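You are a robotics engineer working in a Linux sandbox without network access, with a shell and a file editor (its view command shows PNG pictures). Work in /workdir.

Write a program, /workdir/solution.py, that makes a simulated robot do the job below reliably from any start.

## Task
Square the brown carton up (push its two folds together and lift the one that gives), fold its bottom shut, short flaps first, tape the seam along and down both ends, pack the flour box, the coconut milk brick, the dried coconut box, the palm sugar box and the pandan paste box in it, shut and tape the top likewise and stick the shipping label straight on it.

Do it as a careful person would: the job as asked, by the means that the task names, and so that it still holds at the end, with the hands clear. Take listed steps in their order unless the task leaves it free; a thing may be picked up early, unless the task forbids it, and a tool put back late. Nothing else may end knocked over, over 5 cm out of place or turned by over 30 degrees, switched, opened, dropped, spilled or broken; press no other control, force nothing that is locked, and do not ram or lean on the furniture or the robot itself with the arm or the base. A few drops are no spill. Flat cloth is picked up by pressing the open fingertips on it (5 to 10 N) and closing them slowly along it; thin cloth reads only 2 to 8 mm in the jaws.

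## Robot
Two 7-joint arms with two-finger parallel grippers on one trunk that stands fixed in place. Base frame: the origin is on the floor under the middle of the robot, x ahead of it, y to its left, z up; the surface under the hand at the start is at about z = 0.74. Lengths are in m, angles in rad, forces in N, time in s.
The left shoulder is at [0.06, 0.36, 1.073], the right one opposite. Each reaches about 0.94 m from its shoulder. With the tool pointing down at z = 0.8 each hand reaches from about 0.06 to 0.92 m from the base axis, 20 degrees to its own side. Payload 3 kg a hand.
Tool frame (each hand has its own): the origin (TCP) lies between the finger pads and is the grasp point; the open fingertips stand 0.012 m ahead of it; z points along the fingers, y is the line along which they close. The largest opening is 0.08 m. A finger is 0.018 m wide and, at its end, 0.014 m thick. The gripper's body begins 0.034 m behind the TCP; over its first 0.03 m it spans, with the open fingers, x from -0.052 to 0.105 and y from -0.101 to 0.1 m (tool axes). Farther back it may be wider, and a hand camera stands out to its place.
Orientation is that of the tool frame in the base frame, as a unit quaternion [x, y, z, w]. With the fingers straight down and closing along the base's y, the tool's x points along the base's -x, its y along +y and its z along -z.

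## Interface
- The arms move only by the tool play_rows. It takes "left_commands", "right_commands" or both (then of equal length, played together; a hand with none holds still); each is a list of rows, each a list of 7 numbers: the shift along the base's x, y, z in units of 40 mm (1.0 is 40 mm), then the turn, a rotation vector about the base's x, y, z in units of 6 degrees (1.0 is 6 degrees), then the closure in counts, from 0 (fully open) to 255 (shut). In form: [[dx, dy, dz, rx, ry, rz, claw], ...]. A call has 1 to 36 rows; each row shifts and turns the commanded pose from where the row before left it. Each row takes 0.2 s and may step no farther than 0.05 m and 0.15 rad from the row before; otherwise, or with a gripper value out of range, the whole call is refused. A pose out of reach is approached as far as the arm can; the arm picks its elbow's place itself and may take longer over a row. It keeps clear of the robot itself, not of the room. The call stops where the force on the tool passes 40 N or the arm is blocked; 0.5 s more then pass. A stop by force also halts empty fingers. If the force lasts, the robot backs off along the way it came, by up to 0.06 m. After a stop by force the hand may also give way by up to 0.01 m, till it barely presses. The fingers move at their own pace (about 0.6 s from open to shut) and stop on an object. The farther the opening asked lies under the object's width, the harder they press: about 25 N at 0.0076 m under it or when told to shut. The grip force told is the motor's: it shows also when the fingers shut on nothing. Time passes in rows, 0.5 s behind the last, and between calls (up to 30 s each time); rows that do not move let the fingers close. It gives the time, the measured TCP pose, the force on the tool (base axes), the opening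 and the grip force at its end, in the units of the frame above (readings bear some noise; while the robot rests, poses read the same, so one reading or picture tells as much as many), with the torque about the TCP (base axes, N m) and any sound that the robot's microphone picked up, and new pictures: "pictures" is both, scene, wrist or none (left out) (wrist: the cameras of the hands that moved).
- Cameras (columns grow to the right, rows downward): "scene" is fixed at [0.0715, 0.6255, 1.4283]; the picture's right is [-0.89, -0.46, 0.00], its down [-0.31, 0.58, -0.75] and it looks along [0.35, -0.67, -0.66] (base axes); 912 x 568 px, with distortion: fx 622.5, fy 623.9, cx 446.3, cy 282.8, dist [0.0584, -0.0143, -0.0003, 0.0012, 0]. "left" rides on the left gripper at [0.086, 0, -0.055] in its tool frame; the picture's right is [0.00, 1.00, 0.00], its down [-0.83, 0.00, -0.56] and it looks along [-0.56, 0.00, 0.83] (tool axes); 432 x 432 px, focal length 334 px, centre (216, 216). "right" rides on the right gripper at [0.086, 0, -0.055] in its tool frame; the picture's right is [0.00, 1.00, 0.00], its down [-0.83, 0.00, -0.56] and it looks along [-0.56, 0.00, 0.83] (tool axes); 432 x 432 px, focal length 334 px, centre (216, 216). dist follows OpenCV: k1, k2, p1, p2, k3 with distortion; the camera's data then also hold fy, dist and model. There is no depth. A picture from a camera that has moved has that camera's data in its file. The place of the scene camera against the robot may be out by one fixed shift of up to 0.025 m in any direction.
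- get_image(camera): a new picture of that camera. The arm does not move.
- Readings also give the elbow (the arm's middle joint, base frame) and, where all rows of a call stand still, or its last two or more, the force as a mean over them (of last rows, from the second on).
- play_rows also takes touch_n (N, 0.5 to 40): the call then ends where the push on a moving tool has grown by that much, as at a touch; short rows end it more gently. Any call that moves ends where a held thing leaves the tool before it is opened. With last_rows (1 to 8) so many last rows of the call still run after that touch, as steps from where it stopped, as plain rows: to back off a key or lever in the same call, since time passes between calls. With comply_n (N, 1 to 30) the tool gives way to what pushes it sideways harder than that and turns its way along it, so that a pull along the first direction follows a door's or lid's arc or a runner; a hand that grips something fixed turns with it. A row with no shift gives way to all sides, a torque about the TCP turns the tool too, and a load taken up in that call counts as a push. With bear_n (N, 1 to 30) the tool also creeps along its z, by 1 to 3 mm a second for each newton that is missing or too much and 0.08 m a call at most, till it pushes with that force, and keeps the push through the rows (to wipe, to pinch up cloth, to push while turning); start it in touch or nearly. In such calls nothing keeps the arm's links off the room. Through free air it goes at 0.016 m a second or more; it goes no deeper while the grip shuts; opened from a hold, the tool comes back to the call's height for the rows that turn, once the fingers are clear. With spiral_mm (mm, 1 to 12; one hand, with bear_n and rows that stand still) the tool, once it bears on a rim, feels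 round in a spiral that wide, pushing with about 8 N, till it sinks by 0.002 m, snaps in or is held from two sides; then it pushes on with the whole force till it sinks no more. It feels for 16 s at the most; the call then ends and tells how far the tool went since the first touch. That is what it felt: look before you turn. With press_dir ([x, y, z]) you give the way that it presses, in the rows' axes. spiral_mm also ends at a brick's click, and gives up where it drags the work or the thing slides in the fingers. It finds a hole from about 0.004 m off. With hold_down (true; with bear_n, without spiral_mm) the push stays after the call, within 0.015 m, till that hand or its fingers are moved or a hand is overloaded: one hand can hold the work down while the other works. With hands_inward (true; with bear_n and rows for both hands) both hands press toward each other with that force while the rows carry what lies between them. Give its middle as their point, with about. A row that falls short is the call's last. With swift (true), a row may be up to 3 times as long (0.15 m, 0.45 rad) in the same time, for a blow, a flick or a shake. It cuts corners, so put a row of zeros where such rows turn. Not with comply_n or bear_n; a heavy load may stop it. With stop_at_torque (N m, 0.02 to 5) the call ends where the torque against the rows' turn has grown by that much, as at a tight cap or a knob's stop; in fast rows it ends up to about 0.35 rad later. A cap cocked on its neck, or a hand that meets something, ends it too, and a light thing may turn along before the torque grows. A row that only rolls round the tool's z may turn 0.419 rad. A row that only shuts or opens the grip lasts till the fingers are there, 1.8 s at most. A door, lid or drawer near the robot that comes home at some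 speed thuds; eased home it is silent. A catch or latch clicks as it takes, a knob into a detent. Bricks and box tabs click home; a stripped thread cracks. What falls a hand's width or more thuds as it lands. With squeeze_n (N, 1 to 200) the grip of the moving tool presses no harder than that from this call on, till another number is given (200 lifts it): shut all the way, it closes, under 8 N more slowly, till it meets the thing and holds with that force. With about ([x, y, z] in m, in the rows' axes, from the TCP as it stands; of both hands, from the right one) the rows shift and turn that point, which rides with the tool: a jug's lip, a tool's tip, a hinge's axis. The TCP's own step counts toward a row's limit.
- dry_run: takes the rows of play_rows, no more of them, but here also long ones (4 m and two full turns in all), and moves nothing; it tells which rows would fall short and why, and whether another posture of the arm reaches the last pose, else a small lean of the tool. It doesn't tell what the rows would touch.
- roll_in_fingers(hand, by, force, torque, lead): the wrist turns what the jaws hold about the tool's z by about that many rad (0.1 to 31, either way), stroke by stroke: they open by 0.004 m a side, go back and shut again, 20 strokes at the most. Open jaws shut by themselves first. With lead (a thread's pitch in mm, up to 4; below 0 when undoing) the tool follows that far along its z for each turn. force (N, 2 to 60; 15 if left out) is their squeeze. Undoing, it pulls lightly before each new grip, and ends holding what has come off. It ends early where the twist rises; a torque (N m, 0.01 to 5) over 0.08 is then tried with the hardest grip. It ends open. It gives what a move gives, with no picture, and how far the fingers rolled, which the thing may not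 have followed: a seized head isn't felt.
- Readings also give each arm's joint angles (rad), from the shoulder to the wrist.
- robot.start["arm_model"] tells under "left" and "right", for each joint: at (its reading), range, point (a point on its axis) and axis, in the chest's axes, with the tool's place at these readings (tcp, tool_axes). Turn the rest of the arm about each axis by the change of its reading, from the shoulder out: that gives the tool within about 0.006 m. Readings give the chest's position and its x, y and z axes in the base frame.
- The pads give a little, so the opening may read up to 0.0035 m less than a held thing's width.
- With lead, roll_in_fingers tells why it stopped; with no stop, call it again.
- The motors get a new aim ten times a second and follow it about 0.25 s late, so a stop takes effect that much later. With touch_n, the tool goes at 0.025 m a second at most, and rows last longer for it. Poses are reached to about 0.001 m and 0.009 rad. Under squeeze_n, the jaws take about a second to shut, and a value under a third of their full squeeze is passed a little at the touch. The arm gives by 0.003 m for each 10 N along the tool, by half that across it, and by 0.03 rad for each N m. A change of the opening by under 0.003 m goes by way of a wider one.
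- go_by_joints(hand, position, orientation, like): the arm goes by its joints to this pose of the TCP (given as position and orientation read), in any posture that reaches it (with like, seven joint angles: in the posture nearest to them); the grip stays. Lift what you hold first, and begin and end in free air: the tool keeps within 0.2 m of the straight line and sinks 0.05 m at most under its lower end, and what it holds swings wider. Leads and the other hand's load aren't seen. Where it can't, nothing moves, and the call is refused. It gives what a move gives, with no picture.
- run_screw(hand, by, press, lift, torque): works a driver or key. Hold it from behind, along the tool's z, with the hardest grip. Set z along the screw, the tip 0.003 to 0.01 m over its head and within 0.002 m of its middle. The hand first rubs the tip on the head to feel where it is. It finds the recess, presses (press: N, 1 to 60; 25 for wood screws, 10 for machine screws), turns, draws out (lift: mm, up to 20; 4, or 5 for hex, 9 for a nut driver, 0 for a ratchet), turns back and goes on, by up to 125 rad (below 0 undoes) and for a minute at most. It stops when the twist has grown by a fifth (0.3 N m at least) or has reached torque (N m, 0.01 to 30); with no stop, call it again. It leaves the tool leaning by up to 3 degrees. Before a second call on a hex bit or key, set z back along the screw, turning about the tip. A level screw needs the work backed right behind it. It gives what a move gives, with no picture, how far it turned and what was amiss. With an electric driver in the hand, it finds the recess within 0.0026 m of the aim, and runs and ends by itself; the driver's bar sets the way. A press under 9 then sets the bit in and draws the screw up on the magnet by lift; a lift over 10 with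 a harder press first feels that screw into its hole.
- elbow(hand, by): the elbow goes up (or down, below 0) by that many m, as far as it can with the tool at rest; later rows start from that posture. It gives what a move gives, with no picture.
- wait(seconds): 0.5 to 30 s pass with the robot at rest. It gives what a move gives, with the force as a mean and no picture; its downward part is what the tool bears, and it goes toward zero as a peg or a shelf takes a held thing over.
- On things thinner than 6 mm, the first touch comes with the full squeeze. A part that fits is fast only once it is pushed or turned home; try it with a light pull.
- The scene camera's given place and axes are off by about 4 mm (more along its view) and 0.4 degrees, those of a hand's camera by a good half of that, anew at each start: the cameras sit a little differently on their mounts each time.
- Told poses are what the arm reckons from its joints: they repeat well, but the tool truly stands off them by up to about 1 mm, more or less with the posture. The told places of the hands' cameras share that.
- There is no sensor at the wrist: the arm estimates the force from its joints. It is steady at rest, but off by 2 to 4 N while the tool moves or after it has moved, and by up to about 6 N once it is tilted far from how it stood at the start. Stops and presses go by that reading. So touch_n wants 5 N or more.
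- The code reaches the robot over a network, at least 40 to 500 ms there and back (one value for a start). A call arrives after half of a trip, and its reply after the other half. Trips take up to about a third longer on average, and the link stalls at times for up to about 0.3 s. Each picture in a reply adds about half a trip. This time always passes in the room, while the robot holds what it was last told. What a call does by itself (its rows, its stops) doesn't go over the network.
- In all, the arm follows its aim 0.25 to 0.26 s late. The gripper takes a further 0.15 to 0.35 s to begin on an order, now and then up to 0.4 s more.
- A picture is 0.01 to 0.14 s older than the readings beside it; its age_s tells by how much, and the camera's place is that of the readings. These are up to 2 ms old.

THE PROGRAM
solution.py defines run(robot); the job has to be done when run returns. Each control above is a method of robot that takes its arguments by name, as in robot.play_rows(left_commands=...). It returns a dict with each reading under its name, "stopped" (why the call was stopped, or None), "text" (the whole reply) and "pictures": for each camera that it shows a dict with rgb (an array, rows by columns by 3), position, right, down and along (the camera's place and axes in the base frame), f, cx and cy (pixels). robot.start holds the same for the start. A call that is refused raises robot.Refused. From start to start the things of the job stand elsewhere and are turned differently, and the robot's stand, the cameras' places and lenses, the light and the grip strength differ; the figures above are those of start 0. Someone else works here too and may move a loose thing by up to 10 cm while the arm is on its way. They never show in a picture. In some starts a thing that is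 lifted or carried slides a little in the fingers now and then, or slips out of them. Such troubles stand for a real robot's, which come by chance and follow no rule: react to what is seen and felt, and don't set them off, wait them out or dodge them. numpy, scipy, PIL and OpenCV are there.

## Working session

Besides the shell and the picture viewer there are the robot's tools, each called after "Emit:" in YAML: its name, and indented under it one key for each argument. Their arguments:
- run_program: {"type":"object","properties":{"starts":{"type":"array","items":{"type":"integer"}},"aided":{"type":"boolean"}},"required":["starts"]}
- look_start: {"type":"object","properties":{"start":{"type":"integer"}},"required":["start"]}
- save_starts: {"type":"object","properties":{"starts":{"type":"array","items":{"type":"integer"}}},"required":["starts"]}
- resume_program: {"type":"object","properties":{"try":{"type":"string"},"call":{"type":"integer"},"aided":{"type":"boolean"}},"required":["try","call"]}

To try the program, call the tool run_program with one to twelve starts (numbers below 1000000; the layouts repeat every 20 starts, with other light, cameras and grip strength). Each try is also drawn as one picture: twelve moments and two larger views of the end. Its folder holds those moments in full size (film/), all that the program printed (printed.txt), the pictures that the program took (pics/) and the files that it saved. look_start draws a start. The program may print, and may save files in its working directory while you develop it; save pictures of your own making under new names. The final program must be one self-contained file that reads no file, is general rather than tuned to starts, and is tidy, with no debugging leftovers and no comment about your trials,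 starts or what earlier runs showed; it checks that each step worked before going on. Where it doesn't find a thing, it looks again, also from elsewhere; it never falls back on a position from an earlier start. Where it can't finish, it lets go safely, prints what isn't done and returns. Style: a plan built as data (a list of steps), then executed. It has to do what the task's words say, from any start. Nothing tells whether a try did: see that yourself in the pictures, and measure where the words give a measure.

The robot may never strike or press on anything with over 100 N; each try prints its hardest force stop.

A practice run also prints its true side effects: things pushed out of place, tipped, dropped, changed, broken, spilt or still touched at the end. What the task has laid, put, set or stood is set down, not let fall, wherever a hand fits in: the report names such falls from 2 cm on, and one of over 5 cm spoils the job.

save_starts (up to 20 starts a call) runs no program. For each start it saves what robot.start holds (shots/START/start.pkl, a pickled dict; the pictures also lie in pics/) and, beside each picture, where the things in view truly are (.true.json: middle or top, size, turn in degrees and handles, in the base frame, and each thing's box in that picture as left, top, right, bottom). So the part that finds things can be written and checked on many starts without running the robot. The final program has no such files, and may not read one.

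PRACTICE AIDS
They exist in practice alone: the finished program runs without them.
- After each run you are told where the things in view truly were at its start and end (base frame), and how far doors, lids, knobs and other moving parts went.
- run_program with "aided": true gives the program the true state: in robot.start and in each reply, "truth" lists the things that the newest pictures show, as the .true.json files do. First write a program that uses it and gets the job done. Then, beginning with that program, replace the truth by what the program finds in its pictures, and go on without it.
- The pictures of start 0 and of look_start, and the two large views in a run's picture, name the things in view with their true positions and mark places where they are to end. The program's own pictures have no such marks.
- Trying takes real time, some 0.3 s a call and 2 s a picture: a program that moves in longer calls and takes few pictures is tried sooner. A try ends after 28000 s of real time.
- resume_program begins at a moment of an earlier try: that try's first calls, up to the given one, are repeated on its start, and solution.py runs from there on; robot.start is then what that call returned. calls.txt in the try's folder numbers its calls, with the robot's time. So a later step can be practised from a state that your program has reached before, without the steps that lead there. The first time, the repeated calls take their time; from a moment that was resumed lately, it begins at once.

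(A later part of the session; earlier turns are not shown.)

```bash
cd /workdir && for s in 8 28 48; do echo == $s; sed -n '/touch\]/,$p' runs/069_start$s/log.txt | paste - - | cut -c1-190; done; for s in 4 7 13 6 11; do echo == $s; grep -E "ff|TROUBLE|variant" runs/069_start$s/log.txt | cut -c1-150 | tr '\n' ';' | sed 's/  */ /g'; echo; done
```

```text
== 8
  [touch] #12 |L 584 38 754 F 2 -0 -2 w46 |R 584 -390 757 F -0 -0 -1 w46	         583.0 -92.0 742.0 (2.0, '583.0 -297.0 745.0')
  [+5] #14 |L 584 40 754 F 1 4 -1 w46 |R 584 -388 757 F -0 -5 -2 w46	         583.0 -90.0 742.0 (2.0, '583.0 -295.0 745.0')
  [lift] #16 |L 584 40 754 F 1 4 -2 w46 |R 583 -388 768 F -1 -5 -2 w46	         583.0 -90.0 745.0 (2.0, '583.0 -295.0 754.0')
  [+12] #18 |L 585 46 754 F -1 16 0 w46 |R 583 -381 768 F -1 -19 0 w46	         584.0 -84.0 745.0 (2.0, '583.0 -289.0 754.0')
  [16] #20 |L 584 41 754 F 0 9 -1 w46 |R 583 -384 797 F -1 -8 -1 w46	         583.0 -89.0 753.0 (2.1, '583.0 -293.0 776.0')
  [22] #22 |L 584 42 754 F -0 11 -0 w46 |R 584 -381 815 F -2 -13 -1 w46	         583.0 -87.0 758.0 (2.1, '583.0 -290.0 790.0')
  [28] #24 |L 584 44 754 F -1 15 0 w46 |R 584 -376 831 F 1 -17 3 w46	         583.0 -84.0 763.0 (2.1, '583.0 -285.0 803.0')
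  [34] #26 |L 585 46 754 F -2 19 1 w46 |R 584 -370 848 F -0 -24 3 w46	         584.0 -81.0 768.0 (2.1, '584.0 -280.0 816.0')
  [40] #28 |L 586 50 754 F -2 26 2 w46 |R 584 -362 863 F 0 -33 9 w46	         584.0 -77.0 773.0 (2.1, '584.0 -274.0 829.0')
STOPPED stopped in row 3 (right hand): the force on the tool passed its limit at 45 N (the readings are from after the stop); the commanded pose is now the measured one	TROUBLE ['both:840', 
  [trouble] #30 |L 585 50 754 F 0 -1 -2 w46 |R 584 -358 871 F -1 0 -1 w46	
== 28
  [touch] #12 |L 583 37 756 F 0 -1 0 w46 |R 582 -392 757 F 2 -2 0 w46	         583.0 -94.0 742.0 (2.0, '583.0 -299.0 745.0')
  [+5] #14 |L 584 40 755 F -0 4 1 w46 |R 582 -389 757 F 2 -8 1 w46	         583.0 -91.0 742.0 (2.0, '583.0 -296.0 745.0')
  [lift] #16 |L 584 40 755 F -0 3 0 w46 |R 582 -389 768 F 2 -6 0 w46	         583.0 -91.0 745.0 (2.0, '583.0 -296.0 753.0')
  [+4] #18 |L 584 41 755 F -0 7 1 w46 |R 581 -387 768 F 2 -12 0 w46	         583.0 -89.0 745.0 (2.0, '582.0 -295.0 753.0')
  [+4] #20 |L 584 43 755 F -0 12 2 w46 |R 582 -385 768 F 2 -16 0 w46	         583.0 -87.0 745.0 (2.1, '583.0 -292.0 754.0')
  [+4] #22 |L 585 45 755 F -1 16 2 w46 |R 582 -383 768 F 2 -20 0 w46	         584.0 -85.0 745.0 (2.1, '583.0 -290.0 754.0')
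  [+4] #24 |L 585 47 755 F -1 20 3 w46 |R 582 -380 768 F 1 -24 2 w46	         584.0 -83.0 742.0 (5.8, '583.0 -288.0 750.0')
  [+4] #26 |L 586 49 755 F -1 24 2 w46 |R 582 -378 768 F 1 -29 2 w46	         584.0 -82.0 742.0 (5.8, '583.0 -286.0 750.0')
  [+4] #28 |L 586 51 755 F -1 27 4 w46 |R 582 -376 769 F 2 -32 3 w46	         585.0 -80.0 742.0 (5.9, '583.0 -284.0 751.0')
  [16] #30 |L 584 40 754 F -0 6 -1 w46 |R 582 -385 797 F 1 -7 0 w46	         583.0 -91.0 747.0 (9.3, '583.0 -294.0 770.0')
  [22] #32 |L 584 42 754 F -1 10 -0 w46 |R 582 -380 814 F 1 -10 1 w46	         583.0 -89.0 750.0 (12.3, '583.0 -291.0 781.0')
  [28] #34 |L 584 40 755 F -0 6 -1 w46 |R 582 -371 830 F 1 -6 2 w46	         583.0 -92.0 742.0 (27.7, '583.0 -288.0 781.0')
  [34] #36 |L 584 40 755 F -0 7 -2 w46 |R 582 -362 845 F 2 -8 2 w46	         583.0 -92.0 742.0 (33.7, '583.0 -284.0 789.0')
  [40] #38 |L 584 41 754 F -0 8 -2 w46 |R 582 -352 860 F 0 -8 3 w46	         583.0 -92.0 742.0 (39.9, '583.0 -278.0 797.0')
  [46] #40 |L 584 41 754 F -0 8 -2 w46 |R 582 -340 874 F 2 -8 5 w46	         583.0 -92.0 742.0 (46.1, '583.0 -272.0 804.0')
  [52] #42 |L 584 41 754 F -0 8 -1 w46 |R 582 -326 886 F 1 -7 6 w46	         583.0 -92.0 742.0 (52.6, '583.0 -265.0 810.0')
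  [58] #44 |L 584 40 755 F 0 6 -1 w46 |R 582 -311 895 F 0 -6 3 w46	         583.0 -93.0 742.0 (59.7, '583.0 -258.0 816.0')
== 48
  [touch] #12 |L 584 36 755 F 0 1 -0 w46 |R 583 -393 757 F -1 -2 1 w46	         582.0 -95.0 742.0 (2.0, '583.0 -300.0 745.0')
  [+5] #14 |L 584 38 755 F 1 5 -0 w46 |R 583 -391 757 F -1 -8 1 w46	         583.0 -93.0 742.0 (2.0, '583.0 -298.0 745.0')
  [+4] #16 |L 584 39 755 F 0 9 0 w46 |R 583 -389 757 F -1 -11 2 w46	         583.0 -91.0 742.0 (2.0, '583.0 -296.0 745.0')
  [+4] #18 |L 585 41 755 F 1 13 0 w46 |R 583 -386 757 F -2 -16 2 w46	         583.0 -89.0 742.0 (2.0, '583.0 -294.0 745.0')
  [+4] #20 |L 585 43 755 F 1 17 1 w46 |R 583 -384 757 F -2 -19 2 w46	         583.0 -87.0 742.0 (2.0, '583.0 -292.0 745.0')
  [+4] #22 |L 585 45 755 F 1 21 1 w46 |R 583 -382 757 F -2 -24 2 w46	         584.0 -85.0 742.0 (2.0, '583.0 -290.0 745.0')
  [lift 5] #24 |L 585 45 755 F 1 22 1 w46 |R 582 -382 760 F -0 -24 0 w46	         583.0 -85.0 743.0 (2.0, '583.0 -290.0 747.0')
  [lift 5] #26 |L 585 45 755 F 1 22 1 w46 |R 583 -382 766 F 0 -22 0 w46	         584.0 -85.0 742.0 (5.1, '583.0 -290.0 749.0')
  [lift 5] #28 |L 585 45 755 F 1 22 1 w46 |R 583 -381 771 F 0 -20 -0 w46	         584.0 -85.0 742.0 (6.7, '583.0 -290.0 752.0')
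  [16] #30 |L 584 38 755 F 1 8 -0 w46 |R 583 -386 797 F 0 -9 -0 w46	         583.0 -92.0 747.0 (9.0, '583.0 -296.0 770.0')
  [22] #32 |L 584 40 754 F 0 10 0 w46 |R 583 -382 814 F -0 -11 -0 w46	         583.0 -91.0 752.0 (9.9, '583.0 -293.0 783.0')
  [28] #34 |L 584 38 754 F 0 7 -1 w46 |R 582 -373 830 F -1 -7 1 w46	         582.0 -93.0 742.0 (27.6, '582.0 -290.0 781.0')
  [34] #36 |L 584 38 754 F 0 7 -0 w46 |R 582 -364 846 F -2 -8 2 w46	         582.0 -93.0 742.0 (33.7, '583.0 -285.0 789.0')
  [40] #38 |L 584 38 754 F -0 8 -1 w46 |R 583 -354 860 F -3 -7 4 w46	         582.0 -93.0 742.0 (39.7, '583.0 -280.0 797.0')
  [46] #40 |L 583 39 754 F -0 8 -1 w46 |R 583 -341 874 F -2 -7 5 w46	         583.0 -94.0 742.0 (46.2, '583.0 -274.0 804.0')
  [52] #42 |L 584 39 754 F 0 8 -2 w46 |R 584 -328 887 F -0 -7 6 w46	         583.0 -94.0 742.0 (52.6, '583.0 -267.0 810.0')
  [58] #44 |L 584 38 754 F -1 7 -2 w46 |R 583 -313 897 F -2 -7 5 w46	         583.0 -94.0 742.0 (59.1, '583.0 -260.0 816.0')
== 4
 variant left 19 0 8 [0, 0] 42; ff 8.1 0.0524; variant left -13 0 8 [0, 0] 40; ff 8.8 0.0499; variant right 68 0 8 [0, 0] 17;TROUBLE ['take_box:1318', 'path:176'] the right hand cannot get there; variant right 2 0 8 [0, 0] 68; ff 8.2 0.052; variant left 29 0 1 [0, 0] 8; ff 3.6 0.029;
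== 7
 variant left -6 0 8 [0, 0] 20; ff 10.4 0.0523; variant left -33 -12 8 [0, 0] 13; ff 11.7 0.0526; variant left -99 -6 8 [0, 0] 11; ff 11.8 0.0562; variant right -93 -6 8 [0, 0] 11; ff 11.6 0.053; variant left -16 -12 8 [0, 0] 15; ff 5.2 0.0285;
== 13
 variant left -23 0 8 [0, 0] 38; ff 13.3 0.0517; variant left 32 0 8 [0, 0] 34; ff 16.5 0.0499; variant left 96 12 8 [0, 0] 10; ff 13.4 0.0573; variant right 24 0 8 [0, 0] 34; ff 15.0 0.0517; variant left -115 -12 8 [0.022, 0] 7; ff 5.3 0.0276;
== 6
 variant left -7 0 8 [0, 0] 16; ff 14.8 0.0516; variant left 44 0 8 [0, 0] 34; ff 18.2 0.0498; variant left -92 -6 8 [0, 0] 9; ff 16.2 0.056; variant right 93 12 8 [0, 0] 16; ff 17.3 0.0544; variant left 31 0 8 [0, 0] 30; ff 7.1 0.0276;
== 11
 variant left -1 0 8 [0, 0] 12; ff 20.8 0.0511; variant left 3 0 8 [0, 0] 52;TROUBLE ['take_box:1323', 'require:581'] something is in the way of the coconut milk brick; variant right 86 6 8 [0, 0] 11; ff 19.7 0.0554; variant right 8 0 8 [0, 0] 37; ff 21.4 0.0517; variant left 60 12 8 [0, 0] 13; ff 8.7 0.026;
```

```bash
cd /workdir && cp bak/sol068.py solution.py && ./tb 068 | cut -c1-190; grep -B2 -A1 TROUBLE runs/069_start4/log.txt | cut -c1-220
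```

```text
== start0
  19 fold_long_flaps:1041 r7 arm would meet other arm; short by 0.018 m and 0.0 rad)']  #329 |L 397 -101 953 F -0 0 -0 w80 |R 496 -145 863 F -3 1 11 w0
== start1
  2 set_square:933 carton does not stay square  #32 |L 409 63 1040 F 2 -0 1 w46 |R 323 -206 1029 F 1 -2 1 w80
  7 put_gun_back:1122 r4 arm can't take that pose from this posture; short by 0.006 m and 0.0  #156 |L 490 302 1081 F 1 1 1 w0 |R 399 -420 843 F 1 -1 -1 w50 j4:0.07
  21 put_gun_back:1118 r1 arm would meet robot's body; short by 0.005 m and 0.0 rad)"]  #422 |L 484 296 1081 F 0 1 1 w0 |R 402 -420 854 F -0 2 -3 w22 j4:0.01
  21 put_gun_back:1117 r3 arm would meet robot's body; short by 0.006 m and 0.0 rad)"]  #430 |L 400 330 1080 F 1 -0 1 w8 |R 403 -418 859 F 1 -1 -5 w22 j4:0.05
  21 put_gun_back:1117 r3 arm would meet robot's body; short by 0.006 m and 0.0 rad)"]  #438 |L 400 330 1080 F -0 -0 1 w16 |R 404 -419 861 F -2 -0 -3 w22 j4:0.05
== start2
  4 fold_short_flaps:1015 row 2 (right hand):  44 N  #51 |L 499 1 952 F 1 4 8 w30 |R 480 -199 950 F -2 -5 8 w30
  7 run_tape:1209 r10 arm would meet other arm; short by 0.006 m and 0.0 rad)']  #142 |L 548 -123 942 F 1 -1 20 w0 |R 313 63 1142 F -1 -2 -5 w22
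  13 take_box:1328 row 4 (left hand): held thing left tool; commanded pose is n  #233 |L 405 231 804 F -0 -0 0 w32 |R 421 -420 1080 F -2 2 -0 w80
  14 take_box:1323 something is in way of dried coconut box  #253 |L 400 330 1080 F -0 1 2 w80 |R 673 18 797 F -2 1 -1 w68
  16 take_box:1328 row 4 (left hand): held thing left tool; commanded pose is n  #321 |L 525 169 801 F 0 1 1 w20 |R 420 -422 1080 F -1 -0 -0 w80
== start3
  12 stow:1348 row 7 (left hand): held thing left tool; commanded pose is n  #183 |L 313 240 998 F -0 -1 -0 w37 j4:0.09 |R 421 -422 1080 F -0 0 2 w80
  13 take_box:1323 something is in way of coconut milk brick  #205 |L 622 135 824 F 1 -1 2 w68 |R 420 -419 1080 F 1 -0 -0 w80
  15  palm sugar box is not in carton  #275 |L 399 332 1079 F -0 -0 0 w80 |R 404 -160 1085 F 2 0 -1 w80
  19 fold_long_flaps:1041 r7 arm would meet other arm; short by 0.014 m and 0.0 rad)']  #336 |L 400 -100 958 F -0 -0 -0 w80 |R 496 -146 863 F -5 1 11 w0
== start5
  7  tape has not stuck all along  #136 |L 392 -15 1141 F 0 -1 1 w80 |R 568 -226 1142 F -2 -1 0 w80
  14 take_box:1323 something is in way of dried coconut box  #306 |L 400 330 1078 F 0 0 2 w80 |R 722 44 796 F -1 -1 1 w68 j7:0.10
  14 take_box:1318 r4 joint 1 at its end (1 is at shoulder); short by 0.008 m and 0.07 rad  #325 |L 400 330 1080 F 1 -1 1 w80 |R 663 -11 909 F -1 -0 1 w68 j1:0.00
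  15 take_box:1322 row 2 (right hand): arm was blocked (forearm on something ou  #363 |L 399 330 1080 F 1 -1 1 w80 |R 737 -172 802 F -1 0 0 w66
== start8
  1 push_folds_together:891 row 13 (right hand):  46 N  #16 |L 585 50 754 F 0 1 -2 w46 |R 585 -357 872 F 0 0 -2 w46
  1 push_folds_together:891 row 12 (right hand):  44 N  #36 |L 587 68 754 F 0 -0 -2 w46 |R 585 -341 867 F -2 1 -0 w46
  1 push_folds_together:891 row 13 (right hand):  46 N  #56 |L 588 86 754 F -0 -1 -0 w46 |R 585 -322 869 F -3 1 -0 w46
== start9
  12 stow:1348 row 11 (left hand): held thing left tool; commanded pose is   #195 |L 495 145 1014 F 3 0 0 w44 |R 419 -422 1077 F -1 -0 0 w80 thud
  13 take_box:1326 fingers have missed coconut milk brick  #217 |L 384 149 774 F 1 -1 1 w0 |R 419 -420 1079 F -1 0 0 w80
  14 stow:1348 row 3 (right hand): held thing left tool; commanded pose is   #242 |L 399 330 1081 F 0 -1 2 w80 |R 652 30 864 F -1 -0 1 w42
  15 stow:1352 row 25 (right hand): held thing left tool; commanded pose is  #271 |L 400 330 1080 F 0 -0 0 w80 |R 493 -143 890 F -1 -1 -0 w46
  21 run_tape:1183 tape does not catch  #385 |L 428 -67 857 F -2 4 17 w79 |R 670 -345 954 F 7 -7 -6 w23 j7:0.15
== start10
  10 move_carton:971 row 23 (left hand):  40 N  #156 |L 450 51 901 F 2 2 -1 w30 |R 450 -254 900 F 1 -2 3 w30
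  10 move_carton:971 row 23 (left hand):  40 N  #168 |L 450 48 899 F 1 1 -1 w30 |R 449 -255 902 F 0 -1 3 w30
  10 move_carton:971 row 23 (left hand):  40 N  #180 |L 452 53 903 F 3 1 0 w30 |R 449 -252 901 F 1 0 3 w30
== start15
  15 take_box:1322 row 9 (right hand): arm was blocked (forearm on something ou  #269 |L 400 330 1078 F -1 -1 1 w80 |R 668 -137 793 F 1 2 -2 w65
  20 swing_for_gun:1091,move_carton:985 row 3 (left hand):  44 N  #342 |L 393 4 856 F -2 -1 1 w27 |R 569 -201 844 F 2 2 0 w30
  20 swing_for_gun:1091,move_carton:971 row 17 (right hand):  40 N  #357 |L 386 27 827 F -1 1 0 w30 |R 476 -259 828 F 1 2 0 w30
  20 swing_for_gun:1091,move_carton:971 row 17 (right hand):  40 N  #369 |L 385 27 826 F -1 0 1 w30 |R 476 -261 827 F 3 2 2 w30
== start19
  7  tape has not stuck all along  #135 |L 352 -19 1141 F -0 1 -1 w80 |R 530 -220 1141 F -1 0 0 w80
  15 take_box:1326 fingers have missed palm sugar box  #342 |L 402 331 1079 F -2 -0 0 w80 |R 638 -222 768 F -0 1 0 w58
   variant right 68 0 8 [0, 0] 17
SHORT ['right hand out of reach, approached as far as the arm can: row 3 (row 3: the arm is stretched; short by 0.005 m and 0.035 rad)']
TROUBLE ['take_box:1318', 'path:176'] the right hand cannot get there
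  [trouble] #35 |L 400 330 1079 F 1 -1 1 w80 |R 748 22 908 F 0 1 -1 w68
```

```bash
cd /workdir && grep -A22 "^15 pack" runs/068_start15/log.txt | cut -c1-200; grep -A16 "^15 pack" runs/068_start5/log.txt | cut -c1-200;  grep -A14 "^10 turn" runs/068_start10/log.txt | cut -c1-200; head -12 runs/068_start10/log.txt | cut -c1-100; sed -n 268,270p runs/068_start15/calls.txt | cut -c1-400; cat kin.py | head -40; cat mock.py | head -70
```

```text
15 pack the palm sugar box #248 t=717 real=775
   carton 0.26 @ 430 -109 -91 err -0.2 -1.5 -0.8 z 52 up 1.00 res 1 rW=90 (s42)
   spot 419 -100 room 22
  [clamp -5.5] #255 |L 433 28 820 F -1 12 1 w30 |R 424 -248 820 F 0 -10 3 w30
  [turned] #257 |L 420 37 845 F -1 14 -3 w30 |R 415 -240 846 F 0 -11 -1 w30
  [down] #258 |L 421 37 821 F 0 14 1 w30 |R 416 -240 821 F 2 -11 -0 w30
   carton 0.27 @ 419 -103 -90 err 0.2 -2.2 -0.7 z 52 up 1.00 res 1 rW=90 (s44)
      tipped? (0.07, 0.034, 0.052) 0.64
      tipped? (0.052, 0.034, 0.07) 0.6
   palm suga 0.82 @ 667 -136 92 err -0.8 0.4 0.2 z 17 (s45)
   variant right 92 6 8 [0, 0] -1
STOPPED stopped in row 9 (right hand): the arm was blocked (forearm on something outside); the commanded pose is now the measured one
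TROUBLE ['pack:1393', 'take_box:1322', 'go:180', 'path:167'] stopped in row 9 (right hand): the arm was blocked (forearm on something outside); the commanded pose is now the measured one
  [trouble] #269 |L 400 330 1078 F -1 -1 1 w80 |R 668 -137 793 F 1 2 -2 w65
   carton 0.24 @ 418 -103 -90 err -0.9 -2.2 -0.1 z 52 up 1.00 res 1 rW=90 (s47)
   palm suga 0.60 @ 420 -106 1 err -248.3 30.4 89.2 z 17 (s48)
16 pack the pandan paste box #282 t=792 real=842
      tipped? (0.034, 0.034, 0.085) 0.44
   pandan pa 0.67 @ 599 252 89 err -0.3 -0.4 -0.1 z 17 (s49)
   variant left 89 6 8 [0.022, 0] 3
STOPPED stopped in row 10 (left hand): the force on the tool changed by as much as was asked; the commanded pose now lies on the row's line, as far along as the tool got
  [gripped] #289 |L 599 274 776 F -2 -1 0 w32 |R 420 -420 1081 F 2 1 -0 w80
  [in] #295 |L 438 -103 828 F -0 1 0 w30 |R 420 -420 1081 F 2 1 -0 w80
15 pack the palm sugar box #357 t=1000 real=1111
      tipped? (0.07, 0.034, 0.052) 0.62
      tipped? (0.052, 0.034, 0.07) 0.63
   palm suga 0.89 @ 730 -176 72 err 0.9 0.1 0.0 z 17 (s59)
   variant right 72 12 1 [0, 0] 9
STOPPED stopped in row 2 (right hand): the arm was blocked (forearm on something outside); the commanded pose is now the measured one
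TROUBLE ['pack:1393', 'take_box:1322', 'go:180', 'path:167'] stopped in row 2 (right hand): the arm was blocked (forearm on something outside); the commanded pose is now the measured one
  [trouble] #363 |L 399 330 1080 F 1 -1 1 w80 |R 737 -172 802 F -1 0 0 w66
   carton 0.26 @ 466 -113 -90 err 2.3 0.3 0.2 z 52 up 1.00 res 1 rW=90 (s61)
   palm suga 0.63 @ 408 -111 -90 err -321.0 65.2 17.8 z 17 (s62)
16 pack the pandan paste box #376 t=1038 real=1137
      tipped? (0.034, 0.034, 0.085) 0.47
   pandan pa 0.68 @ 603 165 -17 err -2.1 -2.5 -0.2 z 17 (s63)
   variant left -17 -6 1 [0, 0] 4
  [gripped] #384 |L 603 165 773 F -1 -2 4 w30 |R 419 -419 1080 F -1 0 0 w80
  [in] #390 |L 487 -113 827 F -1 -2 1 w29 |R 419 -419 1080 F -2 0 -0 w80
STOPPED stopped in row 8 (left hand): the force on the tool changed by as much as was asked; the commanded pose now lies on the row's line, as far along as the tool got
10 turn it top up #150 t=471 real=578
   eased left
   carton 0.37 @ 417 -102 -90 err -1.1 -0.7 0.5 z 89 up 0.00 res 1 rW=90 (s27)
   spot 440 -100 room 13
STOPPED stopped in row 23 (left hand): the force on the tool passed its limit at 40 N (the readings are from after the stop); the commanded pose is now the measured one
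TROUBLE ['move_carton:971', 'both:840', 'path:167'] stopped in row 23 (left hand): the force on the tool passed its limit at 40 N (the readings are from after the stop); the commanded pose is now the 
  [trouble] #156 |L 450 51 901 F 2 2 -1 w30 |R 450 -254 900 F 1 -2 3 w30
   carton 0.37 @ 417 -102 -90 err -1.1 -0.7 0.3 z 89 up 0.00 res 1 rW=90 (s29)
   spot 440 -100 room 13
STOPPED stopped in row 23 (left hand): the force on the tool passed its limit at 40 N (the readings are from after the stop); the commanded pose is now the measured one
TROUBLE ['move_carton:971', 'both:840', 'path:167'] stopped in row 23 (left hand): the force on the tool passed its limit at 40 N (the readings are from after the stop); the commanded pose is now the 
  [trouble] #168 |L 450 48 899 F 1 1 -1 w30 |R 449 -255 902 F 0 -1 3 w30
   carton 0.38 @ 417 -101 -90 err -1.1 0.3 0.0 z 89 up 0.00 res 1 rW=90 (s31)
   spot 440 -100 room 13
STOPPED stopped in row 23 (left hand): the force on the tool passed its limit at 40 N (the readings are from after the stop); the commanded pose is now the measured one
0 find everything #0 t=0 real=0
   carton 0.42 @ 380 -47 -79 err -2.4 -1.3 0.5  bW=178 lW=2 (s2)
front 0.252 back 0.686
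   wooden pu 0.72 @ 451 375 -92 err -2.2 -0.2 -1.7 z 41 (s2)
   flour box 1.08 @ 349 125 -1 err -2.1 -0.5 0.0 z 20 (s4)
   coconut m 1.24 @ 300 239 -61 err -2.3 -0.4 -0.3 z 18 (s4)
   dried coc 1.13 @ 589 18 -94 err -2.1 -1.2 0.2 z 19 (s4)
   palm suga 0.83 @ 629 -126 85 err -3.7 -0.9 -0.4 z 17 (s4)
   pandan pa 0.80 @ 492 248 -80 err -4.3 -1.6 -0.3 z 17 (s4)
   gun 1.45 @ 405 -497 17 err -1.5 -0.5 0.3 z 29 (s4)
   label 1.60 @ 577 179 -10 err -3.0 -0.5 -0.3 z 75 (s4)
1 push the folds together #6 t=7 real=14
268 766.7 s elbow
269 769.1 s play_rows
270 769.9 s play_rows
import pickle, numpy as np, sys
sys.path.insert(0,'/workdir')
from scipy.spatial.transform import Rotation as Rot
A=np.array
_s=pickle.load(open('/workdir/shots/4/start.pkl','rb')); M=_s['arm_model']; CH=A([0,0,1.073])
def rod(a,t):
    K=A([[0,-a[2],a[1]],[a[2],0,-a[0]],[-a[1],a[0],0]]); return np.eye(3)+np.sin(t)*K+(1-np.cos(t))*K@K
for h in M:
    for k in ('at','range','point','axis','tcp','tool_axes'): M[h][k]=A(M[h][k],float)
    M[h]['axis']/=np.linalg.norm(M[h]['axis'],axis=1)[:,None]
def fk(h,q):
    m=M[h]; R=np.eye(3); t=np.zeros(3); P=[]; X=[]
    for i in range(7):
        a=m['axis'][i]; p=m['point'][i]; P.append(R@p+t+CH); X.append(R@a)
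        Ri=rod(a,q[i]-m['at'][i]); t=R@(p-Ri@p)+t; R=R@Ri
    return R@m['tcp']+t+CH, R@m['tool_axes'].T, A(P), A(X)
def ik(h,p,R,q0=None,it=60,pull=0.3):
    m=M[h]; lo,hi=m['range'].T; q=(m['at'] if q0 is None else A(q0,float)).copy(); mid=(lo+hi)/2; half=(hi-lo)/2
    for k in range(it):
        pp,RR,P,X=fk(h,q); e=np.r_[p-pp,0.3*Rot.from_matrix(R@RR.T).as_rotvec()]
        J=np.vstack([np.cross(X,pp-P).T,0.3*X.T]); Ji=J.T@np.linalg.inv(J@J.T+1e-4*np.eye(6))
        z=(q-mid)/half; g=-pull*z**5*(k<it-8)
        dq=Ji@e+(np.eye(7)-Ji@J)@g; n=np.abs(dq).max()
        if n>0.3: dq*=0.3/n
        q=np.clip(q+dq,lo,hi)
        if n<1e-4: break
    return q, np.linalg.norm(e), np.minimum(q-lo,hi-q).min()
def track(h,poses,q0=None,start=None,n=8):
    """follow poses from the start posture; returns [(q, err, margin, elbow, wrist)]"""
    q=M[h]['at'] if q0 is None else q0; p0,R0=fk(h,q)[:2]; out=[]
    for p,R in poses:
        rv=Rot.from_matrix(R@R0.T).as_rotvec(); k=max(1,int(max(np.linalg.norm(rv)/0.3,np.linalg.norm(p-p0)/0.08)))
        for t in np.arange(1,k+1)/k: q,e,mg=ik(h,p0+(p-p0)*t,Rot.from_rotvec(rv*t).as_matrix()@R0,q,it=20)
        P=fk(h,q)[2]; out.append((q,e,mg,P[3],P[4])); p0,R0=p,R
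    return out
def report(h,poses,q0=None):
    o=track(h,poses,q0)
    for (p,R),(q,e,mg,el,wr) in zip(poses,o): print(h[0],np.round(p,2),'q',np.round(q,1),'err %.3f mg %.2f'%(e,mg),'el',np.round(el,2),'wr',np.round(wr,2))
    return o[-1][0]
"""kinematic stand-in for the robot: python3 - < mock.py with LAY=n"""
import traceback,os,pickle,sys,numpy as np
sys.path.insert(0,'/workdir'); import bk
from bk import M,ikb,fkb,Rot,A
os.makedirs(f'/tmp/mock{LAY}',exist_ok=True); os.chdir(f'/tmp/mock{LAY}')
G={}; exec(open('/workdir/solution.py').read(),G)
Lay=pickle.load(open('/workdir/layouts.pk','rb'))[LAY]
FR=[.25,.30,.35,.30,.40,.40,.30,.35,.40,.35,.25,.35,.30,.35,.35,.30,.30,.25,.40,.30][LAY]
if 'wooden pusher' in Lay: FR=round((Lay['wooden pusher']['centre'][0]-.203)*20)/20
def tr(n,d):
    t=Lay.get(n); return A([*t['centre'][:2],.74,t['yaw']]) if t else A(d)
P={n:tr(n,[FR+.25,.2,.74,0]) for n in G['BOXES']}; P['label']=tr('shipping label',0)+[0,0,0,90]
P['carton']=tr('brown carton',[FR+.15,P['flour box'][1]-.19,.74,-90]); t=Lay.get('red tape gun')
P['gun']=A([*t['handles'][0][:2],.74,t['yaw']]) if t else A([FR+.15,P['carton'][1]-.42,.74,10])
P['wooden pusher']=0
W=[None]; CUR=[None]; _b=G['begin']
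def begin(b,n,t): W[0]=b; CUR[0]=t.replace('pack the ',''); _b(b,n,t)
G['begin']=begin
BX=lambda w:[([0,0,-.0735],[.02,.102,.0365]),([0,0,-.0735],[.032,.06,.0365]),([-.041,0,-.069],[.011,.018,.019]),([.095,0,-.07],[.015,.013,.015]),([0,0,-.19],[.045,.045,.09]),([0,w/2+.01,-.012],[.009,.01,.024]),([0,-w/2-.01,-.012],[.009,.01,.024])]
class R:
    class Refused(Exception): pass
    def __init__(s):
        s.q={h:M[h]['at'][None].copy() for h in ('left','right')}; s.pose={h:[a[0] for a in fkb(h,s.q[h])[:2]] for h in s.q}; s.w={h:.08 for h in s.q}; s.t=0; s.worst={}; s.start=s.reply()
    def reply(s,stopped=None):
        r=dict(clock=s.t,stopped=stopped,text='heard: rip rip rip snap',pictures={h:{} for h in s.q})
        for h in s.q: r.update({h+'_position':s.pose[h][0],h+'_orientation':Rot.from_matrix(s.pose[h][1]).as_quat(),h+'_ft_force':[0,12 if h=='left' else -12,0],h+'_gripper_width':s.w[h],h+'_finger_force':0,h+'_joint angles':s.q[h][0]})
        return r
    def play_rows(s,touch_n=None,**k):
        hs=[h for h in s.q if k.get(h+'_commands')]; N=len(k[hs[0]+'_commands'])
        f=[x for x in traceback.extract_stack() if x.name not in ('path','go','by','both','travel','look','call','grip','play_rows','find')][-1]; at=f.name[:9]+':'+str(f.lineno)
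        def rec(h,kind,v,p):
            key=(G['STEP'][0],h[0],at,kind[0])
            if v<s.worst.get(key,(9,))[0]: s.worst[key]=(v,kind,p.round(2))
        for i in range(N):
            for h in hs:
                r=k[h+'_commands'][i]
                assert np.linalg.norm(r[:3])*.04<=.05 and np.radians(np.linalg.norm(r[3:6])*6)<=.15,r
                p,Rm=s.pose[h]; p=p+A(r[:3])*.04; Rm=Rot.from_rotvec(np.radians(A(r[3:6])*6)).as_matrix()@Rm; s.pose[h]=[p,Rm]; s.w[h]=.08*(1-r[6]/255)
                if np.linalg.norm(r[:3])>.3 or np.linalg.norm(r[3:6])>.4 or i%3==0 or i==N-1:
                    s.q[h],e,mg=ikb(h,p[None],Rm[None],s.q[h],it=6); lo,hi=M[h]['range'].T; j=np.minimum(s.q[h][0]-lo,hi-s.q[h][0]).argmin()+1
                    rec(h,f'j{j}',-e[0]*10 if e[0]>.004 else mg[0],p)
                    Pj=fkb(h,s.q[h])[2][0]; balls=[(p-Rm[:,2]*d,.058) for d in (.12,.16,.2,.25)]+[(Pj[4],.07),(Pj[3],.09),(p+Rm@[.095,0,-.07],.02),(p+Rm@[0,.08,-.07],.04),(p+Rm@[0,-.08,-.07],.04)]
                    rec(h,'shelf',min(np.linalg.norm(np.maximum([FR+.44-q[0],1.23-q[2],q[1]-.12],0))-r_ for q,r_ in balls)-.01,p)
                    b=W[0]
                    if b and len(b.places)>8:
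                        skip=['carton']+[n for n in b.places if n in (b.held,)]+(['gun'] if 'gun' in at else [])+([CUR[0]] if G['STEP'][0] in range(12,17) else [])+(['label'] if 'label' in at or 'take_lab' in at else [])
                        rec(h,'things',b.room(G['hand_hull'](s.pose[h],s.w[h]),b.blocks(skip))-.001,p)
            if np.linalg.norm(s.pose['left'][0]-s.pose['right'][0])<.33:
                for h,o in (('left','right'),('right','left')):
                    q=(G['hand_hull'](s.pose[h],s.w[h])-s.pose[o][0])@s.pose[o][1]
                    rec('both','hands',min((lambda d:np.linalg.norm(np.maximum(d,0),axis=1)+np.minimum(d.max(1),0))(np.abs(q-c)-e).min() for c,e in BX(s.w[o]))-.006,s.pose[h][0])
        for h in hs:
            p,Rm=s.pose[h]
            if np.linalg.norm(fkb(h,s.q[h])[0][0]-p)>.03 or G['angle_between'](fkb(h,s.q[h])[1][0],Rm)>8: s.q[h]=bk.best(h,[(p,Rm)],24)[0][1]
        s.t+=.7+.2*N
        return s.reply('touch as was asked' if touch_n==7 else None)
    def go_by_joints(s,hand,position,orientation,like):
        Rm=Rot.from_quat(orientation).as_matrix(); s.pose[hand]=[A(position),Rm]; s.q[hand]=ikb(hand,A(position)[None],Rm[None],A(like,float)[None],it=30)[0]; s.t+=5; return s.reply()
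    def dry_run(s,**k): return s.reply()
    def elbow(s,**k): return s.reply()
    def wait(s,seconds): s.t+=seconds; return s.reply()
    def get_image(s,camera): return s.reply()
class V:
    def __init__(s,*a): s.eye=np.zeros(3)
seen=set()
def vouch(b,name,place,score,tol):
    if name not in seen: seen.add(name); return P[name]
    return place
def shear(b,angles,r=0):
    c,u=b.base(); t=c+u*.07+G['UP']*.07; b.look(right=G['view_pose'](t+np.cross(u,G['UP'])*.2+G['UP']*.27,t,-u)); b.shear=52 if 2 in angles else 90
```

```bash
cd /workdir && ls runs/068_start10/film runs/068_start15/film; sed -n '155,157p;167,169p;179,190p' runs/068_start10/calls.txt | tr '\n' ';'; grep -iE "side effects" -r runs/068_start10/*.txt | head -2; grep -E "^(3|6|8|9) |spot|clamp|turned|down\]" runs/068_start10/log.txt | cut -c1-130 | head -30
```

```text
runs/068_start10/film:
00_0s.png
01_22s.png
02_63s.png
03_83s.png
04_131s.png
05_166s.png
06_207s.png
07_281s.png
08_334s.png
09_391s.png
10_490s.png
11_560s.png

runs/068_start15/film:
00_0s.png
01_29s.png
02_78s.png
03_132s.png
04_178s.png
05_245s.png
06_332s.png
07_426s.png
08_536s.png
09_670s.png
10_875s.png
11_1046s.png
155 484.9 s get_image;156 490.4 s play_rows;157 491.4 s play_rows;167 511.3 s get_image;168 517.2 s play_rows;169 518.4 s play_rows;179 537.9 s get_image;180 543.9 s play_rows;181 545.0 s play_rows;182 545.8 s play_rows;183 547.0 s play_rows;184 547.7 s play_rows;185 553.1 s play_rows;186 553.9 s go_by_joints;187 559.1 s play_rows;188 560.3 s go_by_joints;3 turn it bottom up #32 t=122 real=131
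   spot 440 -120 room 13
  [clamp -3.0] #39 |L 357 1 848 F -3 10 0 w30 |R 412 -271 850 F 3 -10 2 w30
  [turned] #41 |L 462 19 914 F 3 13 -1 w30 |R 460 -258 915 F 1 -10 4 w30
  [down] #42 |L 462 19 891 F 2 12 5 w30 |R 460 -258 891 F -1 -11 4 w30
6 swing it round for the gun #69 t=244 real=261
   spot 440 -120 room 22
  [clamp -3.0] #71 |L 469 14 890 F 2 12 -0 w30 |R 416 -258 890 F -2 -14 2 w30
  [turned] #73 |L 349 -16 914 F -6 10 -4 w30 |R 532 -225 917 F 7 -8 2 w30
  [down] #74 |L 350 -17 890 F -10 9 2 w30 |R 532 -226 892 F 7 -10 4 w30
  [gun down] #128 |L 488 298 1081 F -1 -0 -2 w0 |R 434 -486 773 F -2 2 2 w22
8 swing it back #133 t=427 real=529
   spot 440 -120 room 13
  [clamp -3.0] #135 |L 350 -22 891 F -9 10 -0 w30 |R 539 -225 890 F 8 -8 3 w30
  [turned] #137 |L 441 17 916 F -0 13 -2 w30 |R 441 -260 915 F 1 -13 2 w31
  [down] #138 |L 442 17 891 F 2 11 -0 w30 |R 441 -260 890 F 2 -14 2 w31
9 turn it on its side #140 t=447 real=550
   spot 420 -100 room 14
  [clamp -3.0] #145 |L 465 14 898 F 2 16 -3 w30 |R 459 -263 896 F -0 -14 3 w30
  [turned] #147 |L 400 38 874 F -1 13 -2 w30 |R 398 -239 873 F 2 -13 0 w30
  [down] #148 |L 399 38 849 F -1 12 -1 w30 |R 398 -239 848 F 1 -13 0 w30
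   spot 440 -100 room 13
   spot 440 -100 room 13
   spot 440 -100 room 13
```

View /workdir/runs/068_start10/film.png

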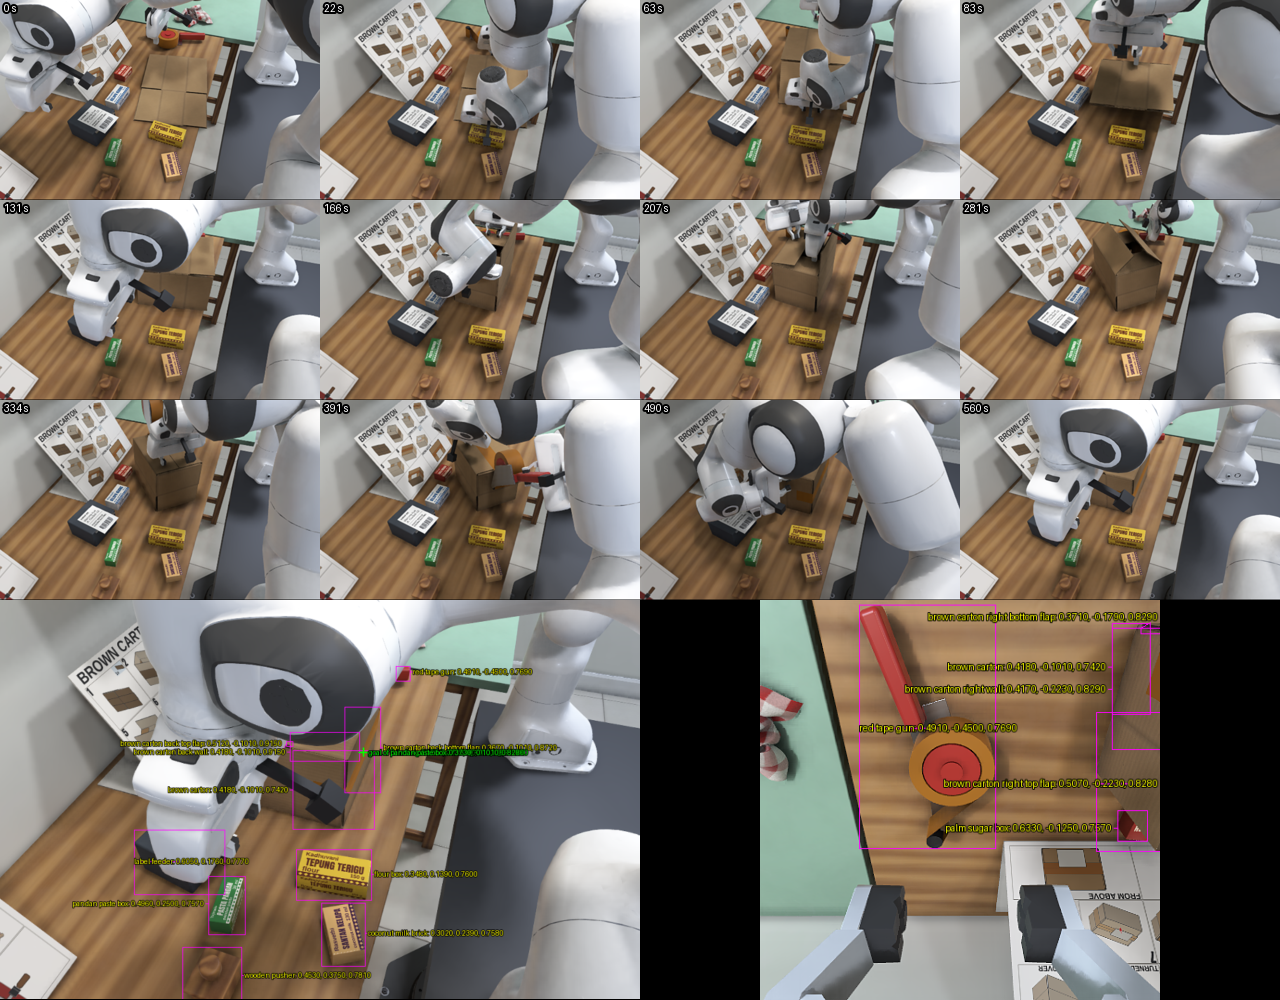

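View /workdir/runs/068_start10/film/10_490s.png

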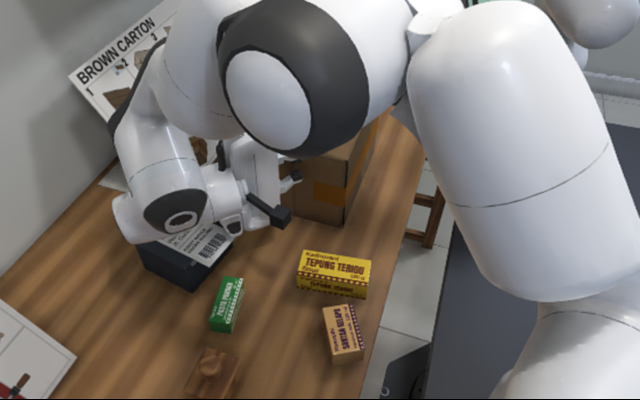

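```bash
cd /workdir && sed -n '/^2 set/,/^5 fold/p' runs/068_start2/log.txt | cut -c1-150; ./lg5 068_start5 | cut -c1-700; ./lg5 068_start19 | cut -c1-700; grep -h "shear" runs/068_start*/log.txt | grep -v "shear [0-6]" | cut -c1-80
```

```text
2 set the carton square #21 t=71 real=79
  [vee] #23 |L 459 7 754 F -1 -0 0 w46 |R 505 -333 881 F -2 -2 2 w34
  [112] #24 |L 452 59 763 F -2 1 1 w46 |R 487 -196 910 F -1 -3 5 w34
  [133] #27 |L 482 52 1039 F -1 0 1 w46 |R 479 -134 876 F -0 -0 3 w34
   shear 90 0.13 0.12 0.17 0.16 0.15 0.11 0.15 0.21 0.33
   carton 0.33 @ 478 -126 -83 err 0.9 1.6 -0.1 z 89 up -0.00 res 1 rW=90 (s8)
3 turn it bottom up #32 t=127 real=134
   eased left
   carton 0.35 @ 476 -128 -83 err -1.0 0.4 -0.0 z 89 up -0.00 res 1 rW=90 (s10)
   spot 475 -100 room 15
  [clamp -3.7] #40 |L 444 8 849 F -1 10 3 w30 |R 481 -266 849 F 0 -11 1 w30
  [turned] #42 |L 497 39 914 F 1 10 1 w30 |R 497 -237 916 F -3 -11 2 w30
  [down] #43 |L 497 38 891 F 1 10 7 w30 |R 497 -237 891 F -2 -10 4 w31
4 fold the short bottom flaps #45 t=162 real=166
   carton 0.23 @ 487 -98 -95 z 136 up -1.00 res 6 bW=96 lW=84 rW=84 (s12)
STOPPED stopped in row 2 (right hand): the force on the tool passed its limit at 44 N (the readings are from after the stop); the commanded pose is no
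TROUBLE ['fold_short_flaps:1015', 'both:840', 'path:167'] stopped in row 2 (right hand): the force on the tool passed its limit at 44 N (the readings 
  [trouble] #51 |L 499 1 952 F 1 4 8 w30 |R 480 -199 950 F -2 -5 8 w30
   carton 0.17 @ 475 -88 -91 err -3.1 4.3 1.2 !! z 136 up -1.00 res 3 bW=93 lW=87 rW=87 lB=36 rB=40 (s14)
  [tucked] #65 |L 477 11 929 F 2 -0 9 w30 |R 474 -187 928 F -3 -2 9 w30
   carton 0.26 @ 476 -89 -91 err -1.1 0.7 0.6 z 136 up -1.00 res 2 rW=88 lB=66 rB=67 (s16)
   flaps {0: np.float64(0.2), 55: np.float64(0.23), 65: np.float64(0.26), 75: np.float64(0.23)}
5 fold the long bottom flaps #71 t=228 real=241
start5
  G 0.1 -0.3 -2.3 |-12,45 -7.6 s0 22.1RR |-12,45 -8.9 s0 22.2RRR /-112 0.5R /-110 0.9 /-110 7.7R /-50 7.3RR /0 10.6RR /60 11.1RRR /90 10.0RR /113 9.8R |6,-73 0.7 s0 21.9 |-14,-73 2.1 s0 21.9 |-57,-73 11.8 s0 22.2R |-57,-73 12.0 s0 22.6 /120 3.3 |-57,-54 3.9 s0 22.7 |-57,-47 4.2 s0 22.7 |-57,-41 5.5 s0 22.7S
  G 1.4 0.4 -1.5 |-12,45 -7.7 s0 22.1R |-12,45 -9.3 s0 22.6RR /-112 1.3 /-110 10.2R /-50 10.4RR /0 13.0RRR /60 10.2RR /90 10.6RR /113 9.9R |6,-73 2.6 s0 21.9 |-14,-73 2.3 s0 21.9 |-57,-73 10.7 s0 22.1RR |-57,-73 11.8 s0 22.1RR |-57,-54 3.1 s0 22.1 |-57,-47 3.8 s0 22.1 |-57,-41 5.2 s0 22.1S
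  G 2.7 -0.3 0.1 |-12,45 -7.6 s0 22.2RSR |-12,45 -8.3 s0 22.6RSRRSR /-112 1.1 /-110 9.9R /-50 9.6RR /0 12.3RRR /60 12.5RRR /90 10.0R /113 10.8R |6,-73 4.0 s0 21.9 |-14,-73 3.1 s0 21.9 |-57,-73 12.4 s0 22.1RRSR |-57,-54 6.3 s0 22.1 |-57,-47 5.7 s0 22.1 |-57,-41 6.9 s0 22.1S
start19
  G 1.5 -0.0 -1.7 |-12,45 -5.9 s0 22.6R |-12,45 -6.5 s0 23.1RR /-112 0.0 /-110 5.3R /-110 7.9 /-50 7.4RR /0 10.9RRR /60 10.2RR /90 10.5RR /113 7.9R |6,-73 1.4 s0 21.9 |-14,-73 -0.4 s0 21.9 |-57,-73 7.2 s0 22.3R |-57,-73 7.6 s0 22.9 /120 0.9 |-57,-54 -1.6 s0 22.9 |-57,-47 1.5 s0 22.6 |-57,-41 3.8 s0 22.6S
  G 1.9 -0.3 -0.7 |-12,45 -6.3 s0 22.8R |-12,45 -5.3 s0 23.4RR /-112 0.9 /-110 12.1R /-110 10.5 /-110 8.9 /-50 11.4RR /0 10.6RRR /60 8.7RRR /90 10.3R /113 10.6R |6,-73 0.1 s0 21.9 |-14,-73 1.0 s0 21.9 |-57,-73 7.5 s0 22.3RR |-57,-73 9.1 s0 22.8RR |-57,-54 0.5 s0 22.6 |-57,-47 1.8 s0 22.3 |-57,-41 4.3 s0 22.3S
  G 2.2 -0.0 -1.2 |-12,45 -6.1 s0 22.8RSR |-12,45 -6.2 s0 23.4RSRRSR /-112 0.2 /-110 9.7R /-50 7.1RR /0 13.2RRR /60 8.1RR /90 8.4RR /113 9.3R |6,-73 0.6 s0 21.9 |-14,-73 0.1 s0 21.9 |-57,-73 8.7 s0 22.5RRSR |-57,-54 1.2 s0 22.6 |-57,-47 1.2 s0 22.5 |-57,-41 3.4 s0 22.3S
   shear 90 0.13 0.14 0.16 0.12 0.09 0.12 0.14 0.23 0.31
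   shear 75 0.12 0.12 0.19 0.13 0.11 0.20 0.18 0.11 0.19
   shear 74 0.09 0.15 0.13 0.10 0.15 0.14 0.13 0.12 0.12 0.12 0.15 0.13 0.17 0.2
   shear 90 0.10 0.13 0.19 0.14 0.13 0.18 0.20 0.17 0.22
   shear 90 0.13 0.14 0.17 0.16 0.13 0.13 0.14 0.25 0.39
   shear 90 0.11 0.12 0.14 0.12 0.10 0.09 0.13 0.27 0.34
   shear 90 0.12 0.14 0.18 0.15 0.10 0.10 0.17 0.32 0.37
   shear 90 0.13 0.12 0.17 0.16 0.15 0.11 0.15 0.21 0.33
   shear 90 0.15 0.18 0.25 0.17 0.17 0.20 0.25 0.24 0.27
   shear 90 0.15 0.14 0.19 0.16 0.15 0.15 0.18 0.32 0.37
   shear 90 0.18 0.17 0.16 0.18 0.15 0.17 0.23 0.25 0.34
```

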